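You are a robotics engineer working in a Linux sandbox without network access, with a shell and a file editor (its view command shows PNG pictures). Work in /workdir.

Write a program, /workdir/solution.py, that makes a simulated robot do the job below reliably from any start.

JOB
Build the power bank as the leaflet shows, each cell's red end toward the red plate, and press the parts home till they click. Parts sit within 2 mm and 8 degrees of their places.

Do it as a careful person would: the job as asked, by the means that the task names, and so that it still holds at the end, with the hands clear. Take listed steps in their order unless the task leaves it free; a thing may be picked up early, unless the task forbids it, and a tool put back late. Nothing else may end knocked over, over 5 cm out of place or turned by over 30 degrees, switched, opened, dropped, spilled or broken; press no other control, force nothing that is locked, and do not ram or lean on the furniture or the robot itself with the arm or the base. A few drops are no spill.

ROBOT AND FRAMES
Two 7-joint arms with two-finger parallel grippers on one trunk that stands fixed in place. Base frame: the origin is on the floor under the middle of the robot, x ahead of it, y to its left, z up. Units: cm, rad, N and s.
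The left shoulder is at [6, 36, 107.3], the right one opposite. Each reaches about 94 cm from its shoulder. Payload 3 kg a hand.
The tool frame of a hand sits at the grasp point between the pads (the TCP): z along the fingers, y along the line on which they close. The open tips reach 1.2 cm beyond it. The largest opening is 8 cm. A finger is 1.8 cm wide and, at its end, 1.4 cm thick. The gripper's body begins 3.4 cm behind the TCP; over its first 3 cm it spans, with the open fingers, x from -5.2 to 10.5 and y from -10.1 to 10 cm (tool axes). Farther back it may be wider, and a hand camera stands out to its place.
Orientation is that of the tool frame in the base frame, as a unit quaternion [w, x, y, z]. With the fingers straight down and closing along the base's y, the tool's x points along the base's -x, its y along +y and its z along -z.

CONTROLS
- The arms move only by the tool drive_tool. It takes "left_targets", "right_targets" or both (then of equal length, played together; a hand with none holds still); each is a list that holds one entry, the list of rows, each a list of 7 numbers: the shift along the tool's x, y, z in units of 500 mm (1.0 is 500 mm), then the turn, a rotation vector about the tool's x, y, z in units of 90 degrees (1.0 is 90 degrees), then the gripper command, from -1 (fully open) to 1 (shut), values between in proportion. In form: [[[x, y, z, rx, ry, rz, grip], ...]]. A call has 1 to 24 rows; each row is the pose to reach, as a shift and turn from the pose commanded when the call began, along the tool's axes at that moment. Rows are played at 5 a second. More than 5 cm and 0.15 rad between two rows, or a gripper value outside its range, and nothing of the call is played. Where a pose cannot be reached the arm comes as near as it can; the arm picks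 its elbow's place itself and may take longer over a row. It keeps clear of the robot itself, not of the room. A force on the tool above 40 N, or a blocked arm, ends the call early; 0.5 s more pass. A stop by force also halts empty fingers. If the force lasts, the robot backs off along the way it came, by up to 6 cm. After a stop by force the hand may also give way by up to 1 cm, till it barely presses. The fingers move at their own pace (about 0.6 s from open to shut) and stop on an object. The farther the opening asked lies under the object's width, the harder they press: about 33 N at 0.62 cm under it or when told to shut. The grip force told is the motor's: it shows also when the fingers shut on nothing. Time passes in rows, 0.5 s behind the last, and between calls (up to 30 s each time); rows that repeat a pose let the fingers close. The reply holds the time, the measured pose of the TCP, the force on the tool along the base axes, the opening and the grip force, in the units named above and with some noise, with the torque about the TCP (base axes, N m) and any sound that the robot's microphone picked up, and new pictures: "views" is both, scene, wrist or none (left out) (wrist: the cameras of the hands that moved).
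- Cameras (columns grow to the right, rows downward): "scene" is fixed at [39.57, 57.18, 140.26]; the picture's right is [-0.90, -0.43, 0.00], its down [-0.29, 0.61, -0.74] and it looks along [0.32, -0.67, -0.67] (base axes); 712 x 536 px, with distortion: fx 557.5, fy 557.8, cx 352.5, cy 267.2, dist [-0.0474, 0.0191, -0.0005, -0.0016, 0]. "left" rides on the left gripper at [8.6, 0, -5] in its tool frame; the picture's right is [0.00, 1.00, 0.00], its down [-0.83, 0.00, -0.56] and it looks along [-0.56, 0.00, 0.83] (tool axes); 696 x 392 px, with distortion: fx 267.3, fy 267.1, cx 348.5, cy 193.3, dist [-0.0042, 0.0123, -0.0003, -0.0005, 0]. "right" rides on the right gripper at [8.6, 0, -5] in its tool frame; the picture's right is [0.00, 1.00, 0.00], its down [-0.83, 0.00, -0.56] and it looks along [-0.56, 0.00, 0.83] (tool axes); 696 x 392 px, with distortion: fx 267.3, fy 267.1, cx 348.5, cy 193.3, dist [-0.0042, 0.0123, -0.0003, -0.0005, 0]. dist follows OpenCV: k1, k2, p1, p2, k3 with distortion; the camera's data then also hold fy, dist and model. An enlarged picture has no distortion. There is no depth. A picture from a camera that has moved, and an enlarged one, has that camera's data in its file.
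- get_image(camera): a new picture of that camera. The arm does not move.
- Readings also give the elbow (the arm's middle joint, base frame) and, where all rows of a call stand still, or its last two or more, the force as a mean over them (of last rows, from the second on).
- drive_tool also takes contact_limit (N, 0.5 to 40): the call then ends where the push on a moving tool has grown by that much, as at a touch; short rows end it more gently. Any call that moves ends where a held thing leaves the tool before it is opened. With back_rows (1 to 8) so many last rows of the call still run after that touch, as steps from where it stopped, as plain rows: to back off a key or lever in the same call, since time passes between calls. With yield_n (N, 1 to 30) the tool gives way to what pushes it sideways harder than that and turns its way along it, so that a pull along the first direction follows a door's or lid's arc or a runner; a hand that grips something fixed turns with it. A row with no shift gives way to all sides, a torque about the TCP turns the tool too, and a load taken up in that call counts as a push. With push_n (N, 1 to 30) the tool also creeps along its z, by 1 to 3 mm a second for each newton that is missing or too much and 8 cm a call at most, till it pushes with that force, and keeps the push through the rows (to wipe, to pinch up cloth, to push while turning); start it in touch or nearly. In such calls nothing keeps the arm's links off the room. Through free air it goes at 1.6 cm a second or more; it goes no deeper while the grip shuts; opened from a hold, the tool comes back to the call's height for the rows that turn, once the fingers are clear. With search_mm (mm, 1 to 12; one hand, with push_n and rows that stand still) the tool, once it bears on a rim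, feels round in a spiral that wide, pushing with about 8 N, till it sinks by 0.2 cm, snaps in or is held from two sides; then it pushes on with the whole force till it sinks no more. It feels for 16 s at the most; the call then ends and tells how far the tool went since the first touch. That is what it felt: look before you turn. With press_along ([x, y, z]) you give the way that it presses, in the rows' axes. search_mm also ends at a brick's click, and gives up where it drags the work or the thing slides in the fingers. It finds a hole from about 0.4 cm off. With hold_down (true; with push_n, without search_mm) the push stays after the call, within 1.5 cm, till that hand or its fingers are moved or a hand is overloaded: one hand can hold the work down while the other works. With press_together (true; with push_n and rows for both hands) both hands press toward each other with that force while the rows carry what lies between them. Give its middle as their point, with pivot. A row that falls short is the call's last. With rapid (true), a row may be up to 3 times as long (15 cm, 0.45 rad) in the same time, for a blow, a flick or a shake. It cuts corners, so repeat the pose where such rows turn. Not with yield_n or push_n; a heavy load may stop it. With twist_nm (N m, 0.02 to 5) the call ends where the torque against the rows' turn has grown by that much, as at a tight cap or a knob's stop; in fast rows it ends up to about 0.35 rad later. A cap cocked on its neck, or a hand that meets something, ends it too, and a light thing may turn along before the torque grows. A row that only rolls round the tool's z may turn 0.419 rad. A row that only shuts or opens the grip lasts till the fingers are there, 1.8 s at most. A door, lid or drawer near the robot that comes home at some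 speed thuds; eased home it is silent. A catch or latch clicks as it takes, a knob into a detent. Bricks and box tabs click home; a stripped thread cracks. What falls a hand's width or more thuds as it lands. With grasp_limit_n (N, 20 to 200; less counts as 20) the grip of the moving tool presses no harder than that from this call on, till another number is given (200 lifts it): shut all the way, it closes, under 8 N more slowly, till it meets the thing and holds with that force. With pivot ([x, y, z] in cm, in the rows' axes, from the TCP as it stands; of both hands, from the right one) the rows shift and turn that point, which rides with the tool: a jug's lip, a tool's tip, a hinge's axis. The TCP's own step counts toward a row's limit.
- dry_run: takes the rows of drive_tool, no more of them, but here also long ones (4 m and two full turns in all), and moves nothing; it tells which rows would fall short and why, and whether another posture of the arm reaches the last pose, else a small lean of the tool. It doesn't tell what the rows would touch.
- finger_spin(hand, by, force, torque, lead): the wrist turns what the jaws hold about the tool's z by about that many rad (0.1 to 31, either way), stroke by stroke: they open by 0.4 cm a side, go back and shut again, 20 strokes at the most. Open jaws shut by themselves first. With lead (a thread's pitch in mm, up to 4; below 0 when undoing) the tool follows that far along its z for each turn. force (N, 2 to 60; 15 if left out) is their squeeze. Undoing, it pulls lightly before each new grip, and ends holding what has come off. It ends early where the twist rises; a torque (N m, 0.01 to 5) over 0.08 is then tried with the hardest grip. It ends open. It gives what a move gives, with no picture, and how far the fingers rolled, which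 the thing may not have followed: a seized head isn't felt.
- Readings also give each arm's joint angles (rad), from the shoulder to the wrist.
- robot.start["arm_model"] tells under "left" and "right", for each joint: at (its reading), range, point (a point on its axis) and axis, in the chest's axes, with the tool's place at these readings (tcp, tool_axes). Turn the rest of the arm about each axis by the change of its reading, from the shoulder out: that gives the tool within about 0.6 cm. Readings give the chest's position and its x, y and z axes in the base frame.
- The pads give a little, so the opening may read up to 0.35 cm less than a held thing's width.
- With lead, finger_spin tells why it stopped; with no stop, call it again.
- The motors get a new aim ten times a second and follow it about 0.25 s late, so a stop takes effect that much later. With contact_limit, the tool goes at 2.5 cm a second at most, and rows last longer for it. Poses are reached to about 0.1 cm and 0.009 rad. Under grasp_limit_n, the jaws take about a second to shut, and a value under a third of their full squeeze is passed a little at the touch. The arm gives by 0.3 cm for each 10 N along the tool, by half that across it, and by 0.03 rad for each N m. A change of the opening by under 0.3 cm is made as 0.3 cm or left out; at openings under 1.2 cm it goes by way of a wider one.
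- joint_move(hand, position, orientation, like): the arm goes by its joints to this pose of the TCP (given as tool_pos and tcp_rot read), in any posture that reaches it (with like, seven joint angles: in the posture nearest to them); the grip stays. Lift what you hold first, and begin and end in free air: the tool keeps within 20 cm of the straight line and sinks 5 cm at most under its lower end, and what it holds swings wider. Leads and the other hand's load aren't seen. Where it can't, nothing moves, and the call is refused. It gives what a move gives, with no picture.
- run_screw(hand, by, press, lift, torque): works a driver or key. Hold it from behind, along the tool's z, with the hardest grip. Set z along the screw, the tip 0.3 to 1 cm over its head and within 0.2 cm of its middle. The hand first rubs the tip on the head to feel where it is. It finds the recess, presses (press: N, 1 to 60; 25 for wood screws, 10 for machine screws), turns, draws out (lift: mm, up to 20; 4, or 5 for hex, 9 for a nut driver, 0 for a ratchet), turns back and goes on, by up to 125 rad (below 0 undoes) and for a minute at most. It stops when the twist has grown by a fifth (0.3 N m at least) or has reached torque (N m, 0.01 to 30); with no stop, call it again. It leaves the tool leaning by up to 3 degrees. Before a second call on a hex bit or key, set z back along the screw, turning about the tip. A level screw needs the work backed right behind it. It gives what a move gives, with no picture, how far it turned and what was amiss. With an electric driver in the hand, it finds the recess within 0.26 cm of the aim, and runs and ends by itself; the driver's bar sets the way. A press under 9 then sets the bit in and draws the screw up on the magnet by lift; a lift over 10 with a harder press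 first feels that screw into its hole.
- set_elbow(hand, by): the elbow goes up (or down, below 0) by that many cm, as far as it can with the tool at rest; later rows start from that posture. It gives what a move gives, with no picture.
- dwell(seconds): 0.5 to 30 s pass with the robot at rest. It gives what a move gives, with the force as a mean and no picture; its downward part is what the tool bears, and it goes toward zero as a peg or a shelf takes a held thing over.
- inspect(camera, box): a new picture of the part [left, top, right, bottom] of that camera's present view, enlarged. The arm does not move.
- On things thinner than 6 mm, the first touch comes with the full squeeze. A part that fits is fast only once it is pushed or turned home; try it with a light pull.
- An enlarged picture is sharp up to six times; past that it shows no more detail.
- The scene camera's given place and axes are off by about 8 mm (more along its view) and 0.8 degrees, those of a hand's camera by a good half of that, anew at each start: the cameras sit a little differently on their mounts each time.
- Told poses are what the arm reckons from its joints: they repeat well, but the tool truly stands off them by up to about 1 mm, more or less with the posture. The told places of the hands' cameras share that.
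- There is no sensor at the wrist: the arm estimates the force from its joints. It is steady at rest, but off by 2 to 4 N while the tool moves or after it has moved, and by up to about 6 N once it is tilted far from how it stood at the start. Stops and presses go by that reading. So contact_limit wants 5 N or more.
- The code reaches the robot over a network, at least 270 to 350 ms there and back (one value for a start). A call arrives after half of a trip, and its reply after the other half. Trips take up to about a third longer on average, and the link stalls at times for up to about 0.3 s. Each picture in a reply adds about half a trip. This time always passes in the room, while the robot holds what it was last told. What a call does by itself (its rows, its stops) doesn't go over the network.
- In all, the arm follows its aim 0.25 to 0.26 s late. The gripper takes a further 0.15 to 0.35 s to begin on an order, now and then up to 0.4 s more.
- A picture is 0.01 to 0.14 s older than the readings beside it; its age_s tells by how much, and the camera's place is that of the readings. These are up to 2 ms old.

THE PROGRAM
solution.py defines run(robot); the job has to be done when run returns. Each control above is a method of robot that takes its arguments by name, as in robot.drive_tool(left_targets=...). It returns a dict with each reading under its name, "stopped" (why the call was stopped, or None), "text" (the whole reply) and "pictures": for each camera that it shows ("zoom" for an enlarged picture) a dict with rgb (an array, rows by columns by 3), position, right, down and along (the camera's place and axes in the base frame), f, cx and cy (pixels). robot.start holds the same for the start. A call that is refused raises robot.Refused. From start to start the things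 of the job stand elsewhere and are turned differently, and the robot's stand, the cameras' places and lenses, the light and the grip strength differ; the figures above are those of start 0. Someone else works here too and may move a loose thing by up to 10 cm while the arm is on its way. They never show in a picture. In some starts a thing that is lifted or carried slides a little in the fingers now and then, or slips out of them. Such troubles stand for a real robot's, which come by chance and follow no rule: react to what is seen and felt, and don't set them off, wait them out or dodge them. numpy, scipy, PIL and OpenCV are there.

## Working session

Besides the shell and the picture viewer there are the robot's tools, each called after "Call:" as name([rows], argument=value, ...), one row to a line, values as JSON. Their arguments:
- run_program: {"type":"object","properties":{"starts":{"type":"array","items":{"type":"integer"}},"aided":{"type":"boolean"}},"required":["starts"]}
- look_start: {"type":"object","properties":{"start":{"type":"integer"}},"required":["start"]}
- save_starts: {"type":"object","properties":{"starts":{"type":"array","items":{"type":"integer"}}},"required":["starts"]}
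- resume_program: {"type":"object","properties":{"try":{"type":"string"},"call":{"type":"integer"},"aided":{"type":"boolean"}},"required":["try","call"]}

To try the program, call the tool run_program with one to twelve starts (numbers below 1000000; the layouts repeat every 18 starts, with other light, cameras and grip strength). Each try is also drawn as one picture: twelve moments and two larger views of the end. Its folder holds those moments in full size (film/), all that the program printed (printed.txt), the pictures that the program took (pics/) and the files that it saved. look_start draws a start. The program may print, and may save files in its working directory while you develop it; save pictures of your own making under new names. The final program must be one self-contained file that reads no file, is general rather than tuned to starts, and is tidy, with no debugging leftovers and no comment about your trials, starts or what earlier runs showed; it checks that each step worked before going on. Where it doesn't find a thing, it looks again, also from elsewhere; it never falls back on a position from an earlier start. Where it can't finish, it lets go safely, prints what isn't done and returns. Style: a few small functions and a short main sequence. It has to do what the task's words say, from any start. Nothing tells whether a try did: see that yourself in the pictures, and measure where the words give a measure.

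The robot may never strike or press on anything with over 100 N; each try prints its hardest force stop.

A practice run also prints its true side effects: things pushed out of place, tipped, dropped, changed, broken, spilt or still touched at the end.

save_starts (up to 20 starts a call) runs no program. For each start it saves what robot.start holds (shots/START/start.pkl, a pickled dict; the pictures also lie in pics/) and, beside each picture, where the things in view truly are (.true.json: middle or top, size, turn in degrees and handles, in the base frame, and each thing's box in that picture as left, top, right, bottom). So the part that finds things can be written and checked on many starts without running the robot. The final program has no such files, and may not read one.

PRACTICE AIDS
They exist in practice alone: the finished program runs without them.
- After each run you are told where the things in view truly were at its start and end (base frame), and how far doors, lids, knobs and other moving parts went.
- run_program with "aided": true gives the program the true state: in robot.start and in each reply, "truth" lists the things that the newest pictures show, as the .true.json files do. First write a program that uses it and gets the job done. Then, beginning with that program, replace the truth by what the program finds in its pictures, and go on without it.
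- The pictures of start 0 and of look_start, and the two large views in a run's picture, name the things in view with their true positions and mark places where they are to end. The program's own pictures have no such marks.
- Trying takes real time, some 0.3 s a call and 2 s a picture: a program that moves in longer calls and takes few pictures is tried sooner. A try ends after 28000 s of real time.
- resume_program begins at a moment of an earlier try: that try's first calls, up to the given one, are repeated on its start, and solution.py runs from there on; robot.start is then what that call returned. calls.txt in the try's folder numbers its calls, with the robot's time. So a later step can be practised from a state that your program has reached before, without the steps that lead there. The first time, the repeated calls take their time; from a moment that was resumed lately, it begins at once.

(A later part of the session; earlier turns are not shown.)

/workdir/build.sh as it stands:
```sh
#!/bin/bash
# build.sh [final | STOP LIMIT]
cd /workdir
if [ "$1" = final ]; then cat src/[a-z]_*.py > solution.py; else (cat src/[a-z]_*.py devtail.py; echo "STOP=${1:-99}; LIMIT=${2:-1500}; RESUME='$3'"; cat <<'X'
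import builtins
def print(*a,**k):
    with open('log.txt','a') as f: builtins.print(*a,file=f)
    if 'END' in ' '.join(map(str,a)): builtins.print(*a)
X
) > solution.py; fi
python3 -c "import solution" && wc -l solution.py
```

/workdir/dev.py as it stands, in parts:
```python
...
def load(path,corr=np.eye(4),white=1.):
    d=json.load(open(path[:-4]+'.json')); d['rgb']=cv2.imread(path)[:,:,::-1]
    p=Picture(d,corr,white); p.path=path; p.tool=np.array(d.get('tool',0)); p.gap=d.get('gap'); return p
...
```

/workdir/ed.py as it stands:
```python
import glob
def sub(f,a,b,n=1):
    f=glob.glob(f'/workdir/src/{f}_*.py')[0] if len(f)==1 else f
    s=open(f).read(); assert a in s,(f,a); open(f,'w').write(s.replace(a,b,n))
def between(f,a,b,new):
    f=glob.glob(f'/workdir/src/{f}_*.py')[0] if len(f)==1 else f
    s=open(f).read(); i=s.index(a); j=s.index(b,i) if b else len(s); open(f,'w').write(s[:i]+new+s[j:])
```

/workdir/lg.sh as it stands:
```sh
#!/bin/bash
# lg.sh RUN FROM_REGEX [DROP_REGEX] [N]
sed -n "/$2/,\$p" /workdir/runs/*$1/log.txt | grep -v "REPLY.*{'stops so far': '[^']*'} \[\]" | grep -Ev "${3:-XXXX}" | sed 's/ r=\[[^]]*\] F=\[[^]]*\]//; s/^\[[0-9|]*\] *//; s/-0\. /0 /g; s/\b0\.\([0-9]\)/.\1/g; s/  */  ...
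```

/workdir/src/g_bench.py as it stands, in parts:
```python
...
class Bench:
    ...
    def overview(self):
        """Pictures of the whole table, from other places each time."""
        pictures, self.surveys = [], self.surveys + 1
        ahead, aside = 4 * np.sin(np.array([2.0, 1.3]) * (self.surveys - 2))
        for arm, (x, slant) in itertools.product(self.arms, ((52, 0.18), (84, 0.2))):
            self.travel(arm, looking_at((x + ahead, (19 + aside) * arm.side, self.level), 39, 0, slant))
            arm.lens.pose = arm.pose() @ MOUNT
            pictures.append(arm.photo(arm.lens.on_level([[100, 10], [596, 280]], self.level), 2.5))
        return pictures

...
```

```bash
cd /workdir; grep -n "76\b\|78, 0.36" e8.py | head; grep -E "SURVEY|Trying|Not done|PART" runs/022_start91/log.txt | cut -c1-420 | head -40; cat t_sur.py | head -40
```

```text
24:sub('g','((52, 0.18), (76, 0.38))','((52, 0.18), (78, 0.36))')
[88|108] SURVEY p 14 level 73.32 case [69.56 -3.78 73.72] lid 0.89@49,-18 | cell 0.93@56,29 0.88@81,33 0.87@65,29 0.85@77,1 | cradle 0.90@61,-0 0.87@53,-1 0.42@88,60 | board 0.81@62,-19 0.33@49,4 | clamp 0.88@79,-11 0.87@85,9 | minus plate 0.80@78,12 0.80@79,20 | plus plate 0.80@79,16 | meter 0.88@51,7 0.45@88,57 | window 0.70@75,-19 | switch 0.72@62,-6 | button 0.82@74,-25 0.41@77,-2
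[88|108] PART cradle 0 call 60
[184|179] PART cradle 1 call 95
[261|247] PART minus plate 2 call 129
[343|317] PART minus plate 3 call 164
[432|395] PART plus plate 4 call 202
[523|476] PART cell 5 call 240
[606|547] PART cell 6 call 276
[699|627] PART cell 7 call 317
[789|707] PART cell 8 call 354
[888|794] PART clamp 9 call 396
[989|887] PART clamp 10 call 438
Trying again: the right camera cannot get near enough
[1021|926] SURVEY p 90 level 73.32 case [69.31 -3.86 73.72] lid 0.88@49,-18 | cell  | cradle 0.42@88,60 | board 0.75@62,-19 0.30@49,4 | clamp 0.59@85,9 | minus plate  | plus plate  | meter 0.92@51,7 0.45@87,58 | window 0.67@75,-19 | switch 0.75@62,-6 | button 0.86@74,-25 0.39@95,33
[1021|926] PART clamp 10 call 462
Trying again: the right camera cannot get near enough
[1061|962] SURVEY p 94 level 73.32 case [69.31 -3.87 73.72] lid 0.73@50,-18 | cell  | cradle 0.42@88,60 | board 0.81@62,-19 0.32@48,-7 | clamp 0.48@85,8 | minus plate  | plus plate  | meter 0.94@51,7 0.47@87,58 | window 0.66@75,-19 | switch 0.78@62,-6 | button 0.81@74,-25 0.32@88,33
[1061|962] PART clamp 10 call 486
Trying again: the right camera cannot get near enough
[1101|999] SURVEY p 98 level 73.32 case [69.32 -3.9  73.72] lid 0.79@49,-18 | cell  | cradle 0.42@88,60 | board 0.80@62,-19 0.34@49,9 | clamp 0.44@85,9 | minus plate  | plus plate  | meter 0.94@51,7 0.40@87,58 | window 0.65@75,-19 | switch 0.69@62,-6 | button 0.80@74,-25 0.41@88,33
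[1101|999] PART clamp 10 call 510
Trying again: the right camera cannot get near enough
[1141|1038] SURVEY p 102 level 73.32 case [69.29 -3.86 73.72] lid 0.90@49,-18 | cell  | cradle 0.42@88,60 | board 0.76@62,-19 0.31@91,37 | clamp 0.42@85,9 | minus plate  | plus plate  | meter 0.95@51,7 | window 0.69@75,-19 | switch 0.75@62,-6 | button 0.83@74,-25 0.38@68,-1
[1141|1038] PART clamp 10 call 534
Trying again: the right camera cannot get near enough
[1181|1073] SURVEY p 106 level 73.32 case [69.33 -3.9  73.72] lid 0.77@50,-18 | cell  | cradle 0.42@88,60 | board 0.79@62,-19 0.33@48,-7 | clamp 0.39@85,9 | minus plate  | plus plate  | meter 0.93@51,6 0.44@87,58 | window 0.71@75,-19 | switch 0.74@62,-6 | button 0.81@74,-25 0.44@86,36
[1181|1073] PART clamp 10 call 558
Trying again: the right camera cannot get near enough
[1220|1108] SURVEY p 110 level 73.32 case [69.34 -3.9  73.72] lid 0.79@49,-18 | cell  | cradle 0.42@88,60 | board 0.80@62,-19 0.32@46,-27 | clamp 0.38@85,9 | minus plate  | plus plate  | meter 0.94@51,7 0.44@89,57 | window 0.73@75,-19 | switch 0.77@62,-6 | button 0.82@74,-25 0.32@88,33
[1220|1108] PART clamp 10 call 582
Trying again: the right camera cannot get near enough
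[1258|1143] SURVEY p 114 level 73.32 case [69.3  -3.87 73.72] lid 0.88@49,-18 | cell  | cradle 0.42@88,60 | board 0.76@62,-19 0.33@49,4 | clamp 0.37@85,8 | minus plate  | plus plate  | meter 0.93@51,7 0.54@88,58 | window 0.63@75,-19 | switch 0.75@62,-6 | button 0.85@74,-25 0.39@95,33
[1258|1143] PART clamp 10 call 606
Trying again: the right camera cannot get near enough
Not done: 1 x clamp, 1 x board, 1 x switch, 1 x meter, 1 x lid, 1 x button, 1 x window
from dev import *
import time,pickle,sys
from multiprocessing import Pool
R=sorted(glob.glob('runs/01[12]_start*')); cal=pickle.load(open('cal.pkl','rb'))
NAMES={'cradle':'cell cradle','cell':'lithium cell','clamp':'cell clamp','board':'control board','switch':'switch block','meter':'charge meter','lid':'power bank lid','case':'power bank case'}
def fake(r):
    b=Bench.__new__(Bench); b.case,b.fitted,b.candidates,b.racked=None,[],{},[]; b.level=74; b.tried=[]
    def pics(c): return [p.behind(finger_shape(8),p.tool) for a in('left','right') for k in(0,1) for p in [load(f'{r}/{a}_s{k}.png',*cal[r,a][:2*c])]]
    P=pics(0); b.find_case(P,b.map_table(P)); b.s0=b.case.score; b.e0=np.linalg.norm((b.case.place-cal[r,'left'][2][:3,3])[:2])
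    b.case=Thing(CASE,cal[r,'left'][2]); b.level=b.case.place[2]-.4; b.overview=lambda:pics(1); b.survey(); del b.overview; return b
def one(r):
    tr=json.load(open(r+'/truth.json')); t0=time.time(); b=fake(r); o=[]
    for k,v in b.candidates.items():
        c=[t['centre'] for t in tr if t['name']==NAMES.get(k.name,k.name)]; n=b.missing(k)
        bad=len(v)<n or c and max(np.linalg.norm(np.array(c)-t.place,axis=1).min() for t in v[:n])>1
        o.append(f"{k.name[:4]} {v[n-1].score*100 if len(v)>=n else 0:.0f}/{v[n].score*100 if len(v)>n else 0:.0f}{'!!' if bad else ''}")
    print(r[-2:],f'{time.time()-t0:.0f}s case {b.s0:.2f} {b.e0:.1f} {b.case.score:.2f}',*o,f'wb {np.linalg.norm(b.candidates[WINDOW][0].place-b.candidates[BUTTON][0].place):.1f} L{np.ptp(b.leaflet[:,1]):.0f}' if b.candidates[WINDOW] else 'NOWIN',flush=True)
    return r,dict(vars(b),candidates={k.name:[(t.pose,t.score) for t in v] for k,v in b.candidates.items()},racked=[],case=b.case.pose)
if __name__=='__main__':
    if sys.argv[1:]==['prof']:
        import cProfile,pstats; cProfile.run('one(R[0])','prof'); pstats.Stats('prof').sort_stats('tottime').print_stats(10); sys.exit()
    sel=[r for r in R if not sys.argv[1:] or r[-2:] in sys.argv[1:]]
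    with Pool(2) as p: out=dict(p.map(one,sel,1))
    if not sys.argv[1:]: pickle.dump(out,open('benches.pkl','wb'))
```

```bash
cd /workdir; python3 - <<'E'
from ed import *
sub('g','(84, 0.2)','(76, 0.38)')
E
./build.sh 99 4500
```

```text
1644 solution.py
```

Call:
run_program(starts=[91,85,106,108], aided=true)

```text
start 91: the program ran to its end; ended at 1764 s after 739 calls; force stops 0; side effects: none; picture: runs/024_start91/film.png
truly, at the start (base frame, cm): power bank case middle [69.6, -3.8, 73.7], turned -92.0 degrees; minus plate middle [79.2, 20.3, 74.6], turned -96.0 degrees; plus plate middle [78.8, 16.2, 74.6], turned -96.0 degrees; minus plate middle [78.3, 12.0, 74.6], turned -96.0 degrees; cell cradle middle [60.8, -0.2, 73.8], turned -16.0 degrees; lithium cell middle [77.1, 0.7, 74.2], turned -78.0 degrees; lithium cell middle [80.7, 32.5, 74.2], turned -105.0 degrees; cell cradle middle [53.5, -0.7, 73.8], turned 177.0 degrees; lithium cell middle [56.3, 29.5, 74.2], turned 18.0 degrees; lithium cell middle [65.3, 28.8, 74.2], turned -99.0 degrees; control board middle [61.9, -19.0, 74.9], turned -93.0 degrees; cell clamp middle [84.9, 8.6, 73.8], turned 179.0 degrees; cell clamp middle [79.4, -10.9, 73.8], turned 14.0 degrees; charge meter middle [51.2, 6.5, 73.9], turned -176.0 degrees; switch block middle [62.0, -6.2, 73.8], turned 85.0 degrees; power bank lid middle [49.4, -17.8, 74.2], turned 89.0 degrees
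truly, at the end (base frame, cm): power bank case middle [69.5, -3.8, 73.7], turned -93.0 degrees; minus plate middle [69.2, -8.9, 74.4], turned -94.0 degrees; plus plate middle [69.7, -2.0, 74.4], turned -93.0 degrees; minus plate middle [70.0, 4.8, 74.4], turned -93.0 degrees; cell cradle middle [69.8, 1.4, 74.0], turned -93.0 degrees; lithium cell middle [68.7, 1.5, 74.5], turned -93.0 degrees; lithium cell middle [70.5, -5.5, 74.5], turned 87.0 degrees; cell cradle middle [69.5, -5.5, 74.0], turned 86.0 degrees; lithium cell middle [68.3, -5.3, 74.6], turned 86.0 degrees; lithium cell middle [70.9, 1.4, 74.5], turned -92.0 degrees; control board middle [69.1, -11.0, 74.0], turned -93.0 degrees; cell clamp middle [69.4, -5.5, 75.1], turned 88.0 degrees; cell clamp middle [69.8, 1.4, 75.1], turned 87.0 degrees; charge meter middle [69.7, -10.4, 74.8], turned 88.0 degrees; switch block middle [67.8, -10.3, 74.8], turned -93.0 degrees; power bank lid middle [69.5, -3.8, 75.0], turned -93.0 degrees
[1764|1502] END fitted 17 MB 442

start 85: the program ran to its end; ended at 1850 s after 786 calls; force stops 0; side effects: none; picture: runs/024_start85/film.png
truly, at the start (base frame, cm): power bank case middle [67.5, 3.5, 73.8], turned -92.0 degrees; minus plate middle [76.6, 27.0, 74.7], turned -92.0 degrees; plus plate middle [76.4, 22.8, 74.7], turned -92.0 degrees; minus plate middle [76.3, 18.6, 74.7], turned -92.0 degrees; cell cradle middle [79.6, -1.5, 73.9], turned 123.0 degrees; lithium cell middle [74.4, 12.1, 74.3], turned 7.0 degrees; lithium cell middle [63.5, 37.4, 74.3], turned 13.0 degrees; cell cradle middle [59.6, -3.4, 73.9], turned -126.0 degrees; lithium cell middle [71.8, 39.8, 74.3], turned 77.0 degrees; lithium cell middle [73.5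, 30.9, 74.3], turned -175.0 degrees; control board middle [62.1, -13.2, 75.0], turned -99.0 degrees; cell clamp middle [84.7, 15.2, 73.9], turned 98.0 degrees; cell clamp middle [79.6, 6.5, 73.9], turned 81.0 degrees; charge meter middle [73.1, -3.7, 74.0], turned 55.0 degrees; switch block middle [67.7, 7.6, 74.1], turned 164.0 degrees; power bank lid middle [50.8, -6.4, 74.3], turned -94.0 degrees
truly, at the end (base frame, cm): power bank case middle [67.3, 3.2, 73.8], turned -93.0 degrees; minus plate middle [67.1, -1.8, 74.5], turned -93.0 degrees; plus plate middle [67.4, 5.0, 74.5], turned -93.0 degrees; minus plate middle [67.8, 11.9, 74.5], turned -93.0 degrees; cell cradle middle [67.2, 1.6, 74.1], turned 87.0 degrees; lithium cell middle [66.6, 8.5, 74.6], turned -93.0 degrees; lithium cell middle [66.2, 1.6, 74.7], turned 87.0 degrees; cell cradle middle [67.6, 8.4, 74.1], turned -93.0 degrees; lithium cell middle [68.7, 8.3, 74.6], turned -93.0 degrees; lithium cell middle [68.3, 1.5, 74.6], turned 87.0 degrees; control board middle [66.9, -4.0, 74.1], turned -93.0 degrees; cell clamp middle [67.2, 1.6, 75.2], turned 84.0 degrees; cell clamp middle [67.6, 8.5, 75.2], turned 86.0 degrees; charge meter middle [67.5, -3.3, 74.9], turned 89.0 degrees; switch block middle [65.6, -3.2, 74.9], turned -94.0 degrees; power bank lid middle [67.3, 3.2, 75.1], turned -94.0 degrees
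[1850|1600] END fitted 17 MB 464

start 106: the program ran to its end; ended at 2588 s after 1084 calls; force stops 0; side effects: none; picture: runs/024_start106/film.png
truly, at the start (base frame, cm): power bank case middle [59.9, 6.6, 74.6], turned 18.0 degrees; minus plate middle [59.2, 23.9, 75.6], turned -88.0 degrees; plus plate middle [59.3, 19.7, 75.6], turned -88.0 degrees; minus plate middle [59.5, 15.5, 75.6], turned -88.0 degrees; cell cradle middle [39.5, 4.4, 74.7], turned 48.0 degrees; lithium cell middle [61.8, -2.1, 75.1], turned 6.0 degrees; lithium cell middle [60.0, -10.7, 75.1], turned -10.0 degrees; cell cradle middle [54.8, -4.8, 74.7], turned 5.0 degrees; lithium cell middle [36.7, -3.5, 75.1], turned -132.0 degrees; lithium cell middle [60.6, 33.5, 75.1], turned 160.0 degrees; control board middle [52.7, -21.8, 75.9], turned -85.0 degrees; cell clamp middle [46.1, -7.2, 74.8], turned -113.0 degrees; cell clamp middle [46.3, 7.0, 74.8], turned 96.0 degrees; charge meter middle [73.6, -23.9, 74.9], turned -32.0 degrees; switch block middle [44.2, 8.2, 74.7], turned -128.0 degrees; power bank lid middle [38.4, -17.6, 75.1], turned -91.0 degrees
truly, at the end (base frame, cm): power bank case middle [59.2, 6.2, 74.6], turned 17.0 degrees; minus plate middle [64.0, 7.7, 75.4], turned -163.0 degrees; plus plate middle [57.5, 5.6, 75.4], turned -163.0 degrees; minus plate middle [50.9, 3.6, 75.4], turned -163.0 degrees; lithium cell middle [54.6, 3.6, 75.5], turned 18.0 degrees; lithium cell middle [61.1, 5.6, 75.5], turned -163.0 degrees; cell cradle middle [54.2, 4.6, 74.9], turned -163.0 degrees; lithium cell middle [54.0, 5.6, 75.5], turned 18.0 degrees; cell clamp middle [54.2, 4.6, 76.1], turned 19.0 degrees; charge meter middle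 [65.2, 8.7, 75.7], turned 16.0 degrees; power bank lid middle [59.2, 6.2, 75.9], turned 17.0 degrees; meter window middle [65.2, 8.8, 76.9], turned 19.0 degrees; button cap middle [65.8, 6.7, 77.0], turned -37.0 degrees; small phone battery middle [61.8, 50.1, 75.5], turned -87.0 degrees; cell board middle [48.8, 19.3, 74.7], turned -88.0 degrees
[2588|2148] END fitted 17 MB 479

start 108: the program ran to its end; ended at 1889 s after 792 calls; force stops 0; side effects: none; picture: runs/024_start108/film.png
truly, at the start (base frame, cm): power bank case middle [68.9, -12.4, 74.7], turned -95.0 degrees; minus plate middle [79.3, 13.7, 75.7], turned -96.0 degrees; plus plate middle [78.9, 9.6, 75.7], turned -96.0 degrees; minus plate middle [78.4, 5.4, 75.7], turned -96.0 degrees; cell cradle middle [80.3, -15.5, 74.9], turned 29.0 degrees; lithium cell middle [60.9, 25.6, 75.2], turned -127.0 degrees; lithium cell middle [53.8, 2.7, 75.2], turned 166.0 degrees; cell cradle middle [60.3, -14.8, 74.9], turned -79.0 degrees; lithium cell middle [88.8, 11.8, 75.2], turned 21.0 degrees; lithium cell middle [62.3, -2.2, 75.2], turned 29.0 degrees; control board middle [68.5, -27.6, 76.0], turned -98.0 degrees; cell clamp middle [85.8, -5.2, 74.9], turned 86.0 degrees; cell clamp middle [79.5, -3.6, 74.9], turned -156.0 degrees; charge meter middle [84.3, -33.5, 75.2], turned -8.0 degrees; switch block middle [82.4, -37.1, 75.2], turned -114.0 degrees; power bank lid middle [50.6, -21.0, 75.2], turned -108.0 degrees
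truly, at the end (base frame, cm): power bank case middle [69.0, -12.4, 74.7], turned -96.0 degrees; minus plate middle [68.4, -17.5, 75.5], turned -96.0 degrees; plus plate middle [69.1, -10.6, 75.5], turned -96.0 degrees; minus plate middle [69.8, -3.8, 75.5], turned -96.0 degrees; cell cradle middle [68.8, -14.0, 75.1], turned 84.0 degrees; lithium cell middle [67.7, -13.9, 75.6], turned 84.0 degrees; lithium cell middle [68.4, -7.1, 75.6], turned -97.0 degrees; cell cradle middle [69.5, -7.2, 75.1], turned -96.0 degrees; lithium cell middle [69.9, -14.1, 75.6], turned 84.0 degrees; lithium cell middle [70.6, -7.3, 75.6], turned -96.0 degrees; control board middle [68.3, -19.5, 75.1], turned -96.0 degrees; cell clamp middle [68.8, -14.0, 76.2], turned 83.0 degrees; cell clamp middle [69.5, -7.2, 76.2], turned -96.0 degrees; charge meter middle [68.9, -18.9, 75.8], turned 84.0 degrees; switch block middle [67.0, -18.7, 75.8], turned 82.0 degrees; power bank lid middle [69.0, -12.4, 76.0], turned -96.0 degrees
[1889|1604] END fitted 17 MB 449
```

```bash
cd /workdir; python3 an.py 024_ 2>&1 | cut -c1-260 | head -120; grep -h unwind runs/024_*/log.txt
```

```text
024_start106 
  crad0#60: pick p17 s.05 d.2; !!cradle is not where it was; 
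  crad0#90: held p25 d.27 r0 e.07; 
  plus4#224: seated p55 s.83 d.06 r7; OFFSET .16 p[56]; 
  cell7#329: lower@1.27; lower@.89; 
  clam10#445: OFFSET .15 p[100]; 
  swit12#517: >swi.97; !!left arm was stopped: stopped in row 14 (left hand): held thing left tool; ; 
  swit12#556: >swi.97; !!left arm fell short; 
  swit12#603: >swi.97; !!left arm fell short; 
  swit12#649: >swi.97; !!left arm fell short; 
  swit12#695: >swi.97; held p145 d.06 r0 e.23; seated p146 s.48 d.07 r6; OFFSET .22 p[154]; OFFSET .21 p[158]; OFFSET .22 p[162]; 
  mete13#858: >met.00; >met.97; seated p183 s.46 d.17 r5; OFFSET .18 p[184]; OFFSET .21 p[186]; 
  lid14#928: !!right arm was stopped: stopped in row 4 (right hand): held thing left tool;; 
  wind16#1046: [2588|2148] END fitted 17 MB 479
024_start108 
  crad1#96: pick p24 s.01 d.2; !!cradle is not where it was; 
  minu3#198: examine p43 s.47 d.2; lower@.25; lower@.25; lower@.23; 
  clam9#444: held p92 d.27 r1 e.02; 
  clam10#483: held p100 d.04 r0 e.22; 
  swit12#555: >swi.97; 
  mete13#607: >met.00; >met.92; 
  wind16#754: seated p163 s.52 d.04 r8; [1889|1604] END fitted 17 MB 449
024_start85 
  crad0#60: >swi.97; 
  minu3#181: OFFSET .16 p[45]; 
  cell8#355: held p77 d.18 r11 e.13; 
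  swit12#500: track p110 s.44 d.0; OFFSET inf p[112]; seated p115 s.46 d.11 r9; 
  mete13#583: >met.97; 
  lid14#640: !!lid is not in hand; 
  wind16#748: [1850|1600] END fitted 17 MB 464
024_start91 
  crad1#93: pick p24 s.01 d.2; !!cradle is not where it was; 
  plus4#229: held p54 d.39 r0 e.43; 
  cell5#266: held p60 d.20 r0 e.22; 
  swit12#524: >swi.97; 
  mete13#577: >met.97; 
  wind16#697: pick p154 s.49 d.1; seated p157 s.42 d.13 r4; [1764|1502] END fitted 17 MB 442
[1057|859]   unwind left [ 2.09  0.87 -2.54  2.72  0.48  1.23 -0.81] [-0.39 -0.72  0.    2.74  0.01  1.11 -0.39]
```

View /workdir/runs/024_start106/film.png

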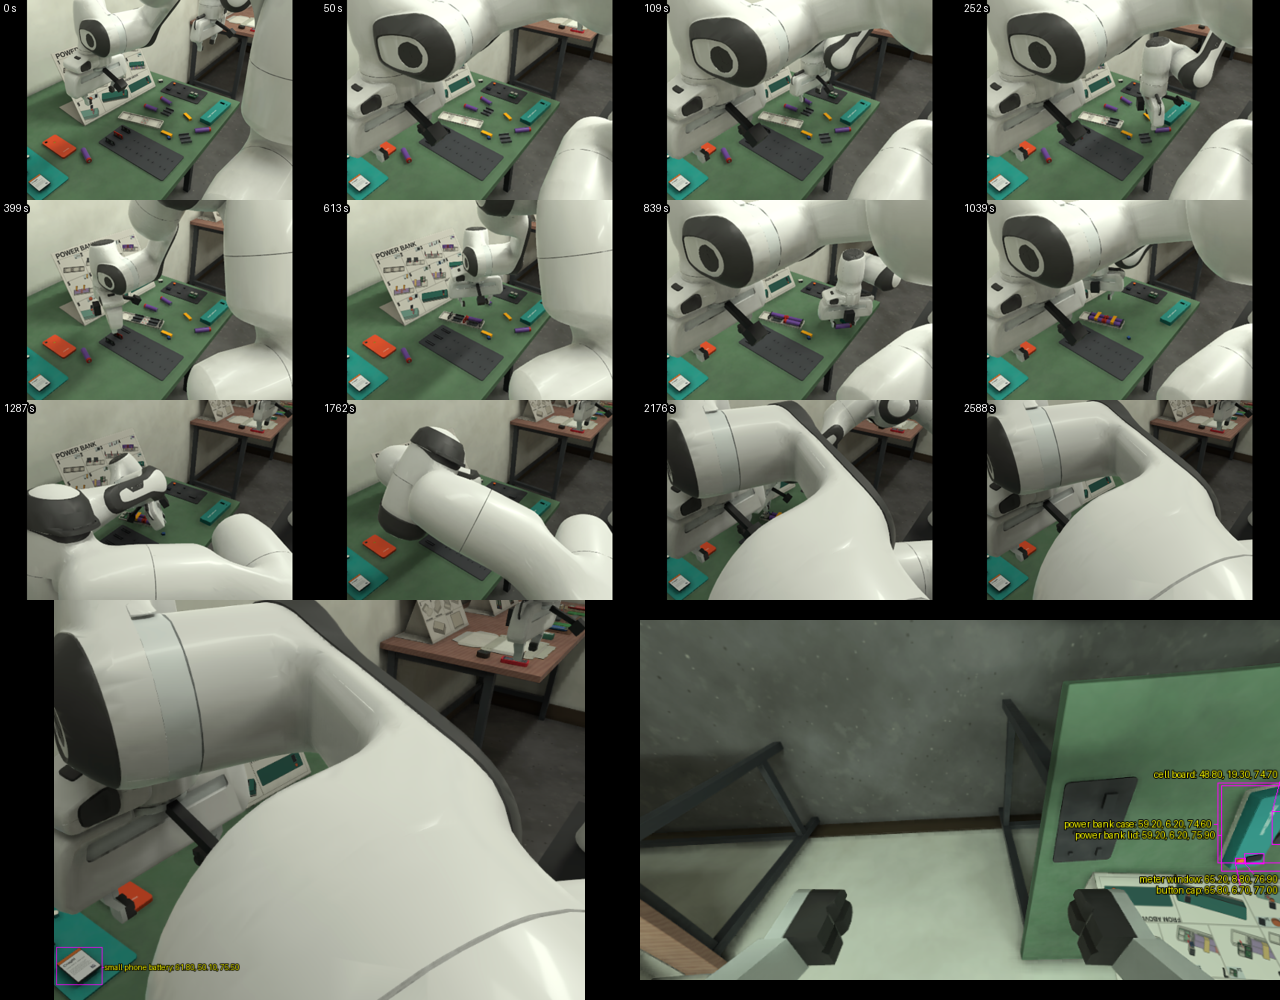

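```bash
cd /workdir; ./lg.sh 24_start106 "PART switch" "NOTHING" 150 | cut -c1-330
```

```text
PART switch 12 call 517
examine(.77) up=[0 1. -.01] switch p[110, 111] s=.87 dw=[.1 .09 -.08] r=[.5 .4 -.2] true_err=[.07 .01 -.05]
plan switch at [44.27 8.21 74.65] none (.0s)
plan switch at [44.27 8.21 74.65] left cost=7.4 w=1 g=[0. 1.11 .44] pitch=[-30. 45.] drop=.0 goal=[46.25 -.25 75.15] up=.97 (.4s)
pick switch p[112] s=.70 dw=[.04 -.03 .06] r=[.1 .1 .1] true_err=[.11 -.03 .01]
feel pick #526 from [.01 -.07 1.79] end [.05 .07 .04] gap=1.63
REPLY 530 stopped in row 14 (left hand): the held thing left the tool; the commanded pose {} []
Trying again: the left arm was stopped: stopped in row 14 (left hand): the held thing left the tool; the commanded pose is now the measured one
SURVEY p 116 level 74.24 case [59.53 6.38 74.64] lid .90@38,-18 | cell | cradle .42@64,60 | board | clamp | minus plate | plus plate | meter .76@74,-24 .40@79,60 | window
PART switch 12 call 556
examine(.85) up=[0 1. -0.] switch p[117, 118] s=.79 dw=[-.02 -.09 -.02] r=[0. -.6 0] true_err=[.01 .07 0.]
plan switch at [47.41 7.77 74.7] none (.0s)
plan switch at [47.41 7.77 74.7] left cost=6.8 w=1 g=[0. 1.11 .44] pitch=[-30. 45.] drop=.0 goal=[46.25 -1.25 75.15] up=.97 (.4s)
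pick switch p[119] s=.92 dw=[.04 .04 -.03] r=[0 -.1 -.2] true_err=[.05 .11 -.03]
feel pick #568 from [0. .01 1.82] end [0. -.06 0] gap=1.6
REPLY 571 None {'left hand out of reach, approached as far as the arm can': 'row 15 (row 15: joint 1 at its end (1 is at the shoulder); short by .6 cm and .07 rad)'} []
REPLY 572 None {'left hand out of reach, approached as far as the arm can': 'row 1 (row 1: joint 1, 2 at its end (1 is at the shoulder); short by 1.1 cm and .0 rad)'} []
feel lower #575 from [-.11 -.01 1.43] end [.03 -.02 .15] gap=.86
Trying again: the left arm fell short
SURVEY p 123 level 74.24 case [59.44 6.36 74.64] lid .76@38,-18 | cell | cradle .42@64,60 | board | clamp | minus plate | plus plate | meter .78@74,-24 | window .78@65,-2
PART switch 12 call 603
examine(.55) up=[.01 1. 0.] switch p[124, 125] s=.82 dw=[.05 .09 -.13] r=[-.1 1. .5] true_err=[-.06 .01 -.08]
plan switch at [47.44 7.71 74.62] none (.0s)
plan switch at [47.44 7.71 74.62] left cost=7.8 w=1 g=[0. 1.11 .44] pitch=[-30. 45.] drop=.0 goal=[56. -3.75 75.15] up=.97 (.5s)
pick switch p[126] s=.90 dw=[0 -.02 .05] r=[.2 -.4 -.2] true_err=[-.07 -.02 -.03]
feel pick #615 from [.03 0 1.85] end [.01 .04 -.04] gap=1.61
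REPLY 618 None {'left hand out of reach, approached as far as the arm can': 'row 13 (row 13: joint 1, 2 at its end (1 is at the shoulder); short by .4 cm and .035 rad)'} 
feel lower #621 from [-.06 -.11 1.44] end [0. -.02 .05] gap=.89
Trying again: the left arm fell short
SURVEY p 130 level 74.24 case [59.54 6.42 74.64] lid .76@38,-18 | cell | cradle .42@64,60 | board | clamp | minus plate | plus plate | meter .78@74,-24 | window .81@65,-2
PART switch 12 call 649
examine(.44) up=[0. 1. .01] switch p[131, 132] s=.79 dw=[.03 -.07 -.12] r=[-.5 -1.8 .3] true_err=[.01 .07 -.11]
plan switch at [47.51 7.67 74.59] none (.0s)
plan switch at [47.51 7.67 74.59] left cost=8.1 w=1 g=[0. 1.24 .51] pitch=[-30. 45.] drop=.0 goal=[64.75 -.75 75.15] up=.97 (.6s)
pick switch p[133] s=.85 dw=[-.04 0. .06] r=[-.1 -.5 -.1] true_err=[-.03 .07 -.05]
feel pick #661 from [.03 .02 1.77] end [-.01 0. -.01] gap=1.61
REPLY 664 None {'left hand out of reach, approached as far as the arm can': 'row 13 (row 13: joint 1, 2 at its end (1 is at the shoulder); short by .5 cm and .035 rad)'} 
feel lower #667 from [.02 -.05 1.36] end [.03 -.01 .08] gap=.86
Trying again: the left arm fell short
SURVEY p 137 level 74.24 case [59.54 6.41 74.64] lid .85@38,-18 | cell | cradle .42@64,60 | board | clamp | minus plate | plus plate | meter .78@74,-24 .33@63,59 | window
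PART switch 12 call 695
examine(.42) up=[.01 1. 0.] switch p[138, 139] s=.84 dw=[-.03 -.06 -.11] r=[-.3 -1.4 .4] true_err=[-.01 -.01 -.09]
plan switch at [47.49 7.69 74.61] none (.0s)
plan switch at [47.49 7.69 74.61] left cost=8.0 w=1 g=[0. 1.11 .44] pitch=[-30. 45.] drop=.0 goal=[46.25 -1.25 75.15] up=.97 (.6s)
pick switch p[140] s=.86 dw=[-.01 -.03 .06] r=[.2 -.5 -.2] true_err=[-.02 -.04 -.03]
feel pick #707 from [-.01 .05 1.77] end [-.01 -.06 .08] gap=1.6
feel lower #713 from [-.08 -.03 1.54] end [.03 .04 -.01] gap=.89
examine(.84) up=[0 0. 1.] switch p[141, 142] s=.85 dw=[-.29 -.21 -.33] r=[-11.4 -12. -91.] true_err=[-.04 .04 -.13]
plan switch at [45.96 -1.46 74.87] left cost=2.4 w=1 g=[0 0 .96] pitch=[0. 0.] drop=.0 goal=[66.11 7.27 75.71] up=1.00 (.5s)
pick switch p[143] s=.90 dw=[.04 -.05 0] r=[.1 0 -.1] true_err=[.01 -.01 -.14]
feel pick #728 from [-.02 -.03 1.78] end [-.03 .01 .02] gap=1.58
held switch p[144] s=.81 dw=[-.01 -.05 0] r=[.3 .2 .1] true_err=[.03 .01 -.15]
track case p[144] s=.81 dw=[-.08 -.04 -.05] r=[-.2 .2 -.2] true_err=[-.14 -.02 0]
held switch p[145] s=.53 dw=[.06 .02 .01] r=[.2 0. 0] true_err=[.12 .03 -.19]
track case p[145] s=.73 dw=[.04 0 0.] r=[0. .1 .1] true_err=[-.1 -.03 0.]
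feel lower #740 from [.13 0 .38] end [-.06 -.04 .06] gap=.91
track case p[146] s=.76 dw=[-.04 .03 .04] r=[.1 -.1 0] true_err=[-.18 0. .03]
track case p[147] s=.75 dw=[.1 .08 -.02] r=[.1 .1 .1] true_err=[-.08 .08 .01]
seated switch p[146, 147] s=.48 dw=[-.03 -.06 -.02] r=[-1.2 -6.2 -.4] true_err=[.16 .08 -.09]
feel press_home #753 from [.03 .06 1.52] end [-.01 -.08 .03] gap=.0
feel press_home #754 from [-.01 -.08 1.23] end [.03 .01 .86] gap=.0
press #760 F=[7.5, 16.7, 24.2, 29.7, 33.8, 3.3] moved [-.02 -.03 .1]
examine(.85) up=[-.03 0 1.] switch p[148, 149] s=.77 dw=[-.24 -.07 .13] r=[.1 1.4 -7.] true_err=[0 .06 -.13]
plan switch at [65.8 7.16 75.77] left cost=3.7 w=1 g=[.14 0. 1.05] pitch=[-6. -7.] drop=.1 goal=[66.1 7.34 75.65] up=1.00 (.7s)
pick switch p[150] s=.78 dw=[.03 0. .03] r=[-.1 0 -.6] true_err=[.03 .06 -.1]
feel pick #772 from [-.03 .01 1.85] end [.07 -.04 -.04] gap=1.56
held switch p[151] s=.69 dw=[.08 0. .01] r=[-.4 0. 0] true_err=[.08 .07 -.12]
track case p[151] s=.67 dw=[-.24 -.17 .01] r=[-.1 0. -.5] true_err=[-.12 .01 .02]
held switch p[152] s=.38 dw=[-.01 .01 0] r=[0 .1 0.] true_err=[.05 .08 -.11]
track case p[152] s=.76 dw=[.01 .02 -.02] r=[-.1 0. 0.] true_err=[-.11 .03 0.]
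feel lower #781 from [-.01 -.03 .33] end [.01 -.03 .04] gap=.91
track case p[153] s=.66 dw=[-.03 .09 .01] r=[.1 -.1 -.4] true_err=[-.15 .1 .03]
track case p[154] s=.53 dw=[.08 .03 -.02] r=[.1 .1 .3] true_err=[-.07 .13 .01]
seated switch p[153, 154] s=.76 dw=[-.15 -.07 .14] r=[-.2 2.4 1.3] true_err=[-.03 .06 -.03]
OFFSET .22 p[154]
examine(.77) up=[-.03 0 1.] switch p[155, 156] s=.70 dw=[-.09 -.03 .13] r=[0. 1.4 1.6] true_err=[-.03 -.01 -.11]
track case p[157] s=.65 dw=[-.08 -.07 .02] r=[-.1 -.1 -.3] true_err=[-.15 .06 .03]
track case p[158] s=.54 dw=[.07 .08 -.02] r=[.1 .1 .3] true_err=[-.08 .14 .01]
seated switch p[157, 158] s=.73 dw=[-.14 -.05 .13] r=[.3 2. -1.7] true_err=[-.04 .09 -.04]
OFFSET .21 p[158]
examine(.70) up=[-.04 0. 1.] switch p[159, 160] s=.77 dw=[.01 .03 0.] r=[.4 .5 -3.1] true_err=[-.01 .02 -.11]
track case p[161] s=.65 dw=[-.06 -.06 .02] r=[-.1 0 -.3] true_err=[-.14 .09 .02]
track case p[162] s=.54 dw=[.06 .04 -.02] r=[.1 .1 .3] true_err=[-.08 .13 0.]
seated switch p[161, 162] s=.79 dw=[-.15 -.07 .14] r=[-.4 2.4 1.1] true_err=[-.04 .06 -.04]
OFFSET .22 p[162]
examine(.77) up=[-.04 0. 1.] switch p[163, 164] s=.78 dw=[.01 -.01 -.01] r=[0. .1 1.2] true_err=[0 0. -.12]
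plan switch at [65.8 7.1 75.78] left cost=2.7 w=1 g=[0 0. .96] pitch=[2. 0.] drop=.0 goal=[65.91 7.22 75.63] up=1.00 (1.2s)
pick switch p[165] s=.83 dw=[.01 0 -.01] r=[-.4 -.1 -.7] true_err=[.01 0. -.13]
feel pick #825 from [-.04 .01 1.78] end [.02 .02 .04] gap=1.6
held switch p[166] s=.75 dw=[.04 -.02 0.] r=[-.1 -.1 .1] true_err=[.08 -.01 -.18]
track case p[166] s=.66 dw=[-.05 -.11 .01] r=[-.1 0. -.2] true_err=[-.13 .02 .01]
held switch p[167] s=.57 dw=[0. .04 0.] r=[-.2 .2 0.] true_err=[0 .11 -.1]
track case p[167] s=.69 dw=[0. .05 0] r=[-.1 0 .1] true_err=[-.13 .06 .01]
feel lower #836 from [-.06 0 .43] end [.09 .03 .02] gap=.91
track case p[168] s=.70 dw=[-.02 -.04 .01] r=[0. -.1 0.] true_err=[-.15 -.02 .02]
track case p[169] s=.62 dw=[.05 .1 -.01] r=[.1 -.1 .1] true_err=[-.09 .07 .02]
seated switch p[168, 169] s=.78 dw=[-.05 0. .03] r=[-.1 -.6 -.9] true_err=[-.06 .06 -.03]
feel press_home #848 from [.01 .02 1.45] end [-.01 .04 -.04] gap=.0
feel press_home #849 from [-.01 .04 1.16] end [.05 .01 .8] gap=.0
REPLY 851 None {'heard': 'snap'} []
press #852 F=[11.1, 16.2, 2.3] moved [-.07 .05 -.06]
track case p[170] s=.61 dw=[-.03 -.02 0.] r=[0 0 .2] true_err=[-.02 .05 .02]
track case p[171] s=.64 dw=[-.05 -.05 .02] r=[0 0. -.2] true_err=[-.07 0. .03]
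seated switch p[170, 171] s=.75 dw=[-.03 .01 .02] r=[0. -1.2 -1.] true_err=[-.12 .01 0.]
PART meter 13 call 858
examine(.78) up=[-1. -.01 -.05] meter p[172, 173] s=.81 dw=[0. -.04 -.04] r=[.5 2.9 -.2] true_err=[.01 -.02 .02]
plan meter at [73.61 -23.92 74.92] none (.0s)
plan meter at [73.61 -23.92 74.92] right cost=19.5 w=1.6 g=[-1.16 .31 0] pitch=[-15. -15.] drop=.0 goal=[46. -.75 74.89] up=.00 (.5s)
pick meter p[174] s=.77 dw=[-.02 -.1 .01] r=[-.2 -.1 0] true_err=[-.01 -.12 .03]
feel pick #867 from [.02 .08 1.86] end [-.04 -.1 .02] gap=2.19
feel lower #873 from [-.12 -.13 1.55] end [.01 -.05 .03] gap=1.52
examine(.81) up=[1. .02 .01] meter p[175, 176] s=.82 dw=[-.02 .07 -.11] r=[-1. 1.4 178.9] true_err=[-.02 .02 -.07]
plan meter at [45.98 -.68 74.83] none (.0s)
plan meter at [45.98 -.68 74.83] right cost=6.0 w=2.2 g=[1.07 0. .65] pitch=[44. -30.] drop=.0 goal=[65.25 -.5 75.18] up=.97 (.4s)
pick meter p[177] s=.70 dw=[.05 -.02 .01] r=[-.6 .2 .1] true_err=[.03 .01 -.06]
feel pick #884 from [-.05 -.01 1.81] end [.03 -.06 .03] gap=2.79
feel lower #889 from [-.02 .12 1.57] end [0. -.02 -.01] gap=2.11
examine(.82) up=[0 .02 1.] meter p[178, 179] s=.80 dw=[-.29 -.06 -.33] r=[-22.5 -.4 -172.] true_err=[.06 .04 -.09]
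plan meter at [64.96 -.56 74.91] right cost=5.8 w=1.3 g=[0 .22 1.65] pitch=[-6. -7.] drop=.4 goal=[65.22 8.9 75.68] up=1.00 (1.1s)
pick meter p[180] s=.64 dw=[.07 .01 .02] r=[-.1 -.1 .3] true_err=[.13 .05 -.07]
feel pick #899 from [.06 .05 1.81] end [-.04 -.04 -.02] gap=1.84
held meter p[181] s=.70 dw=[.07 -.03 0] r=[.8 -.2 -.2] true_err=[.06 .09 -.02]
track case p[181] s=.71 dw=[.15 -.05 -.01] r=[.1 -.1 0.] true_err=[.08 -.04 .03]
held meter p[182] s=.51 dw=[-.04 .05 .02] r=[-.9 0. 0.] true_err=[0 .13 -.08]
track case p[182] s=.61 dw=[-.01 0 .02] r=[-.1 -.1 -.2] true_err=[.07 -.05 .05]
feel lower #909 from [-.03 -.02 .27] end [-.01 -.02 -.01] gap=1.18
track case p[183] s=.54 dw=[-.03 .01 .04] r=[0 -.2 -.4] true_err=[.05 -.03 .07]
track case p[184] s=.58 dw=[-.03 .05 -.02] r=[0 .1 .2] true_err=[.02 .01 .05]
seated meter p[183, 184] s=.46 dw=[.02 .16 -.04] r=[5. .1 -1.2] true_err=[.04 -.04 -.14]
OFFSET .18 p[184]
feel press_home #917 from [-.02 -.05 1.57] end [.06 .07 -.07] gap=.0
feel press_home #918 from [.06 .07 1.13] end [.01 .08 .95] gap=.0
REPLY 922 None {'heard': 'snap'} []
press #923 F=[6.4, 12.2, 18.4, 23.9, -.6] moved [-.03 .01 -.08]
track case p[185] s=.61 dw=[.01 .03 .01] r=[0 -.1 .1] true_err=[.03 .04 .06]
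track case p[186] s=.57 dw=[.02 -.06 0] r=[0. .1 -.2] true_err=[.05 -.01 .06]
seated meter p[185, 186] s=.53 dw=[-.05 .18 .1] r=[2.5 -.5 -1.1] true_err=[-.01 -.07 .02]
OFFSET .21 p[186]
PART lid 14 call 928
examine(.85) up=[0 0 1.] lid p[187, 188] s=.74 dw=[-.01 0 .06] r=[1.4 -.5 .3] true_err=[.01 -.03 .08]
plan lid at [38.41 -17.63 75.18] right cost=1.7 w=5 g=[-.1 0 .78] pitch=[7. 8.] drop=.0 goal=[59.35 6.28 75.98] up=1.00 (.1s)
pick lid p[189] s=.90 dw=[.03 -.01 -.06] r=[0. -.1 -.1] true_err=[.04 -.04 .02]
feel pick #937 from [-.04 .01 1.77] end [-.05 .03 .02] gap=5.57
REPLY 940 stopped in row 4 (right hand): the held thing left the tool; the commanded pose {} []
Trying again: the right arm was stopped: stopped in row 4 (right hand): the held thing left the tool; the commanded pose is now the measured one
SURVEY p 193 level 74.24 case [59.19 6.28 74.64] lid .89@40,-18 | cell | cradle .42@64,60 | board | clamp | minus plate | plus plate | meter .33@63,59 | window .70@65,-20
PART lid 14 call 967
examine(.89) up=[0 .01 1.] lid p[194, 195] s=.77 dw=[0 -.01 .01] r=[1.7 -.1 .1] true_err=[.04 .03 .07]
plan lid at [39.74 -17.57 75.17] right cost=1.6 w=5 g=[-.1 0 .78] pitch=[7. 8.] drop=.0 goal=[59.19 6.28 75.96] up=1.00 (.1s)
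pick lid p[196] s=.91 dw=[.02 -.04 -.03] r=[-.2 -.1 -.1] true_err=[.06 -.01 .03]
```

```bash
cd /workdir; ls runs/024_start106 | grep -v "^p[0-9]" | grep -v pkl; head -5 runs/024_start106/calls.txt; sed -n 440,470p runs/024_start106/calls.txt | cut -c1-200; ls runs/024_start106/pics | head -5; cat runs/024_start106/pics/$(ls runs/024_start106/pics | grep json | sed -n 20p) | head -40; python3 - <<'E'
import pickle,glob
f=glob.glob('/workdir/shots/*/start.pkl')[0]
s=pickle.load(open(f,'rb'))
import pprint; pprint.pprint(s['arm_model'],width=200)
E
```

```text
calls.txt
film
film.png
fits.jsonl
log.txt
pics
printed.txt
solution.py
1 0.2 s get_image
2 0.7 s get_image
3 3.5 s drive_tool
4 6.4 s drive_tool
5 6.7 s inspect
440 967.9 s drive_tool
441 969.7 s drive_tool
442 972.8 s drive_tool
443 973.1 s inspect
444 977.6 s drive_tool
445 977.9 s inspect
446 983.0 s drive_tool
447 983.4 s inspect
448 987.8 s drive_tool
449 988.1 s inspect
450 994.9 s drive_tool
451 995.2 s inspect
452 997.6 s drive_tool
453 1000.7 s drive_tool
454 1002.7 s drive_tool
455 1004.7 s drive_tool
456 1009.6 s drive_tool
457 1010.9 s drive_tool
458 1011.2 s inspect
459 1014.2 s drive_tool
460 1016.8 s drive_tool
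461 1017.2 s inspect
462 1020.6 s drive_tool
463 1022.4 s drive_tool
464 1024.2 s drive_tool
465 1027.1 s drive_tool
466 1029.3 s drive_tool
467 1031.1 s drive_tool
468 1034.2 s drive_tool
469 1034.6 s inspect
470 1039.0 s drive_tool
000_left.json
000_left.png
000_right.json
000_right.png
000_scene.json
{"position": [57.99, -15.36, 110.22], "right": [0.004, 1.0, 0.0006], "down": [0.9317, -0.004, 0.3632], "along": [0.3632, -0.001, -0.9317], "f": 666.9, "cx": 29.6, "cy": 481.7, "age_s": 0.088}{'left': {'at': [0.12636, -0.37717, 0.15115, 2.45131, 0.06336, 1.0643, 0.23649],
          'axis': [[0.0, 0.0, -1.0], [0.126, 0.992, 0.0], [0.3653, -0.0464, -0.9297], [0.2635, 0.9631, 0.0555], [-0.8502, 0.2047, 0.485], [0.2341, 0.9722, 0.0001], [-0.0002, 0.0, 1.0]],
          'point': [[6.0, 36.0, 0.0], [6.0, 36.0, 0.0], [-5.54, 37.47, 29.38], [1.82, 35.28, 32.38], [38.23, 25.98, 20.96], [38.23, 25.98, 20.96], [46.79, 23.92, 10.26]],
          'range': [[-2.86234, 2.86234], [-1.72788, 1.72788], [-2.86234, 2.86234], [0.10472, 3.03687], [-2.86234, 2.86234], [-0.57596, 3.12414], [-3.64774, 2.07694]],
          'slides': [False, False, False, False, False, False, False],
          'tcp': [46.79, 23.92, 0.26],
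          'tool_axes': [[-1.0, -0.0002, -0.0002], [-0.0002, 1.0, 0.0], [0.0002, 0.0, -1.0]]},
 'right': {'at': [0.4194, 0.00733, 0.06999, 2.13489, -0.00087, 0.99903, 0.48974],
           'axis': [[0.0, 0.0, 1.0], [-0.4072, 0.9133, 0.0], [0.0067, 0.003, 1.0], [-0.4701, 0.8826, 0.0005], [0.7422, 0.3956, -0.5409], [-0.4705, 0.8824, -0.0002], [0.0004, -0.0001, -1.0]],
           'point': [[6.0, -36.0, 0.0], [6.0, -36.0, 0.0], [6.21, -35.91, 31.6], [13.49, -32.03, 31.54], [45.94, -14.74, 17.71], [45.94, -14.74, 17.71], [53.7, -10.6, 7.01]],
           'range': [[-2.86234, 2.86234], [-1.72788, 1.72788], [-2.86234, 2.86234], [0.10472, 3.03687], [-2.86234, 2.86234], [-0.57596, 3.12414], [-3.64774, 2.07694]],
           'slides': [False, False, False, False, False, False, False],
           'tcp': [53.71, -10.6, -2.99],
           'tool_axes': [[-1.0, -0.0001, -0.0004], [-0.0001, 1.0, -0.0001], [0.0004, -0.0001, -1.0]]}}
```

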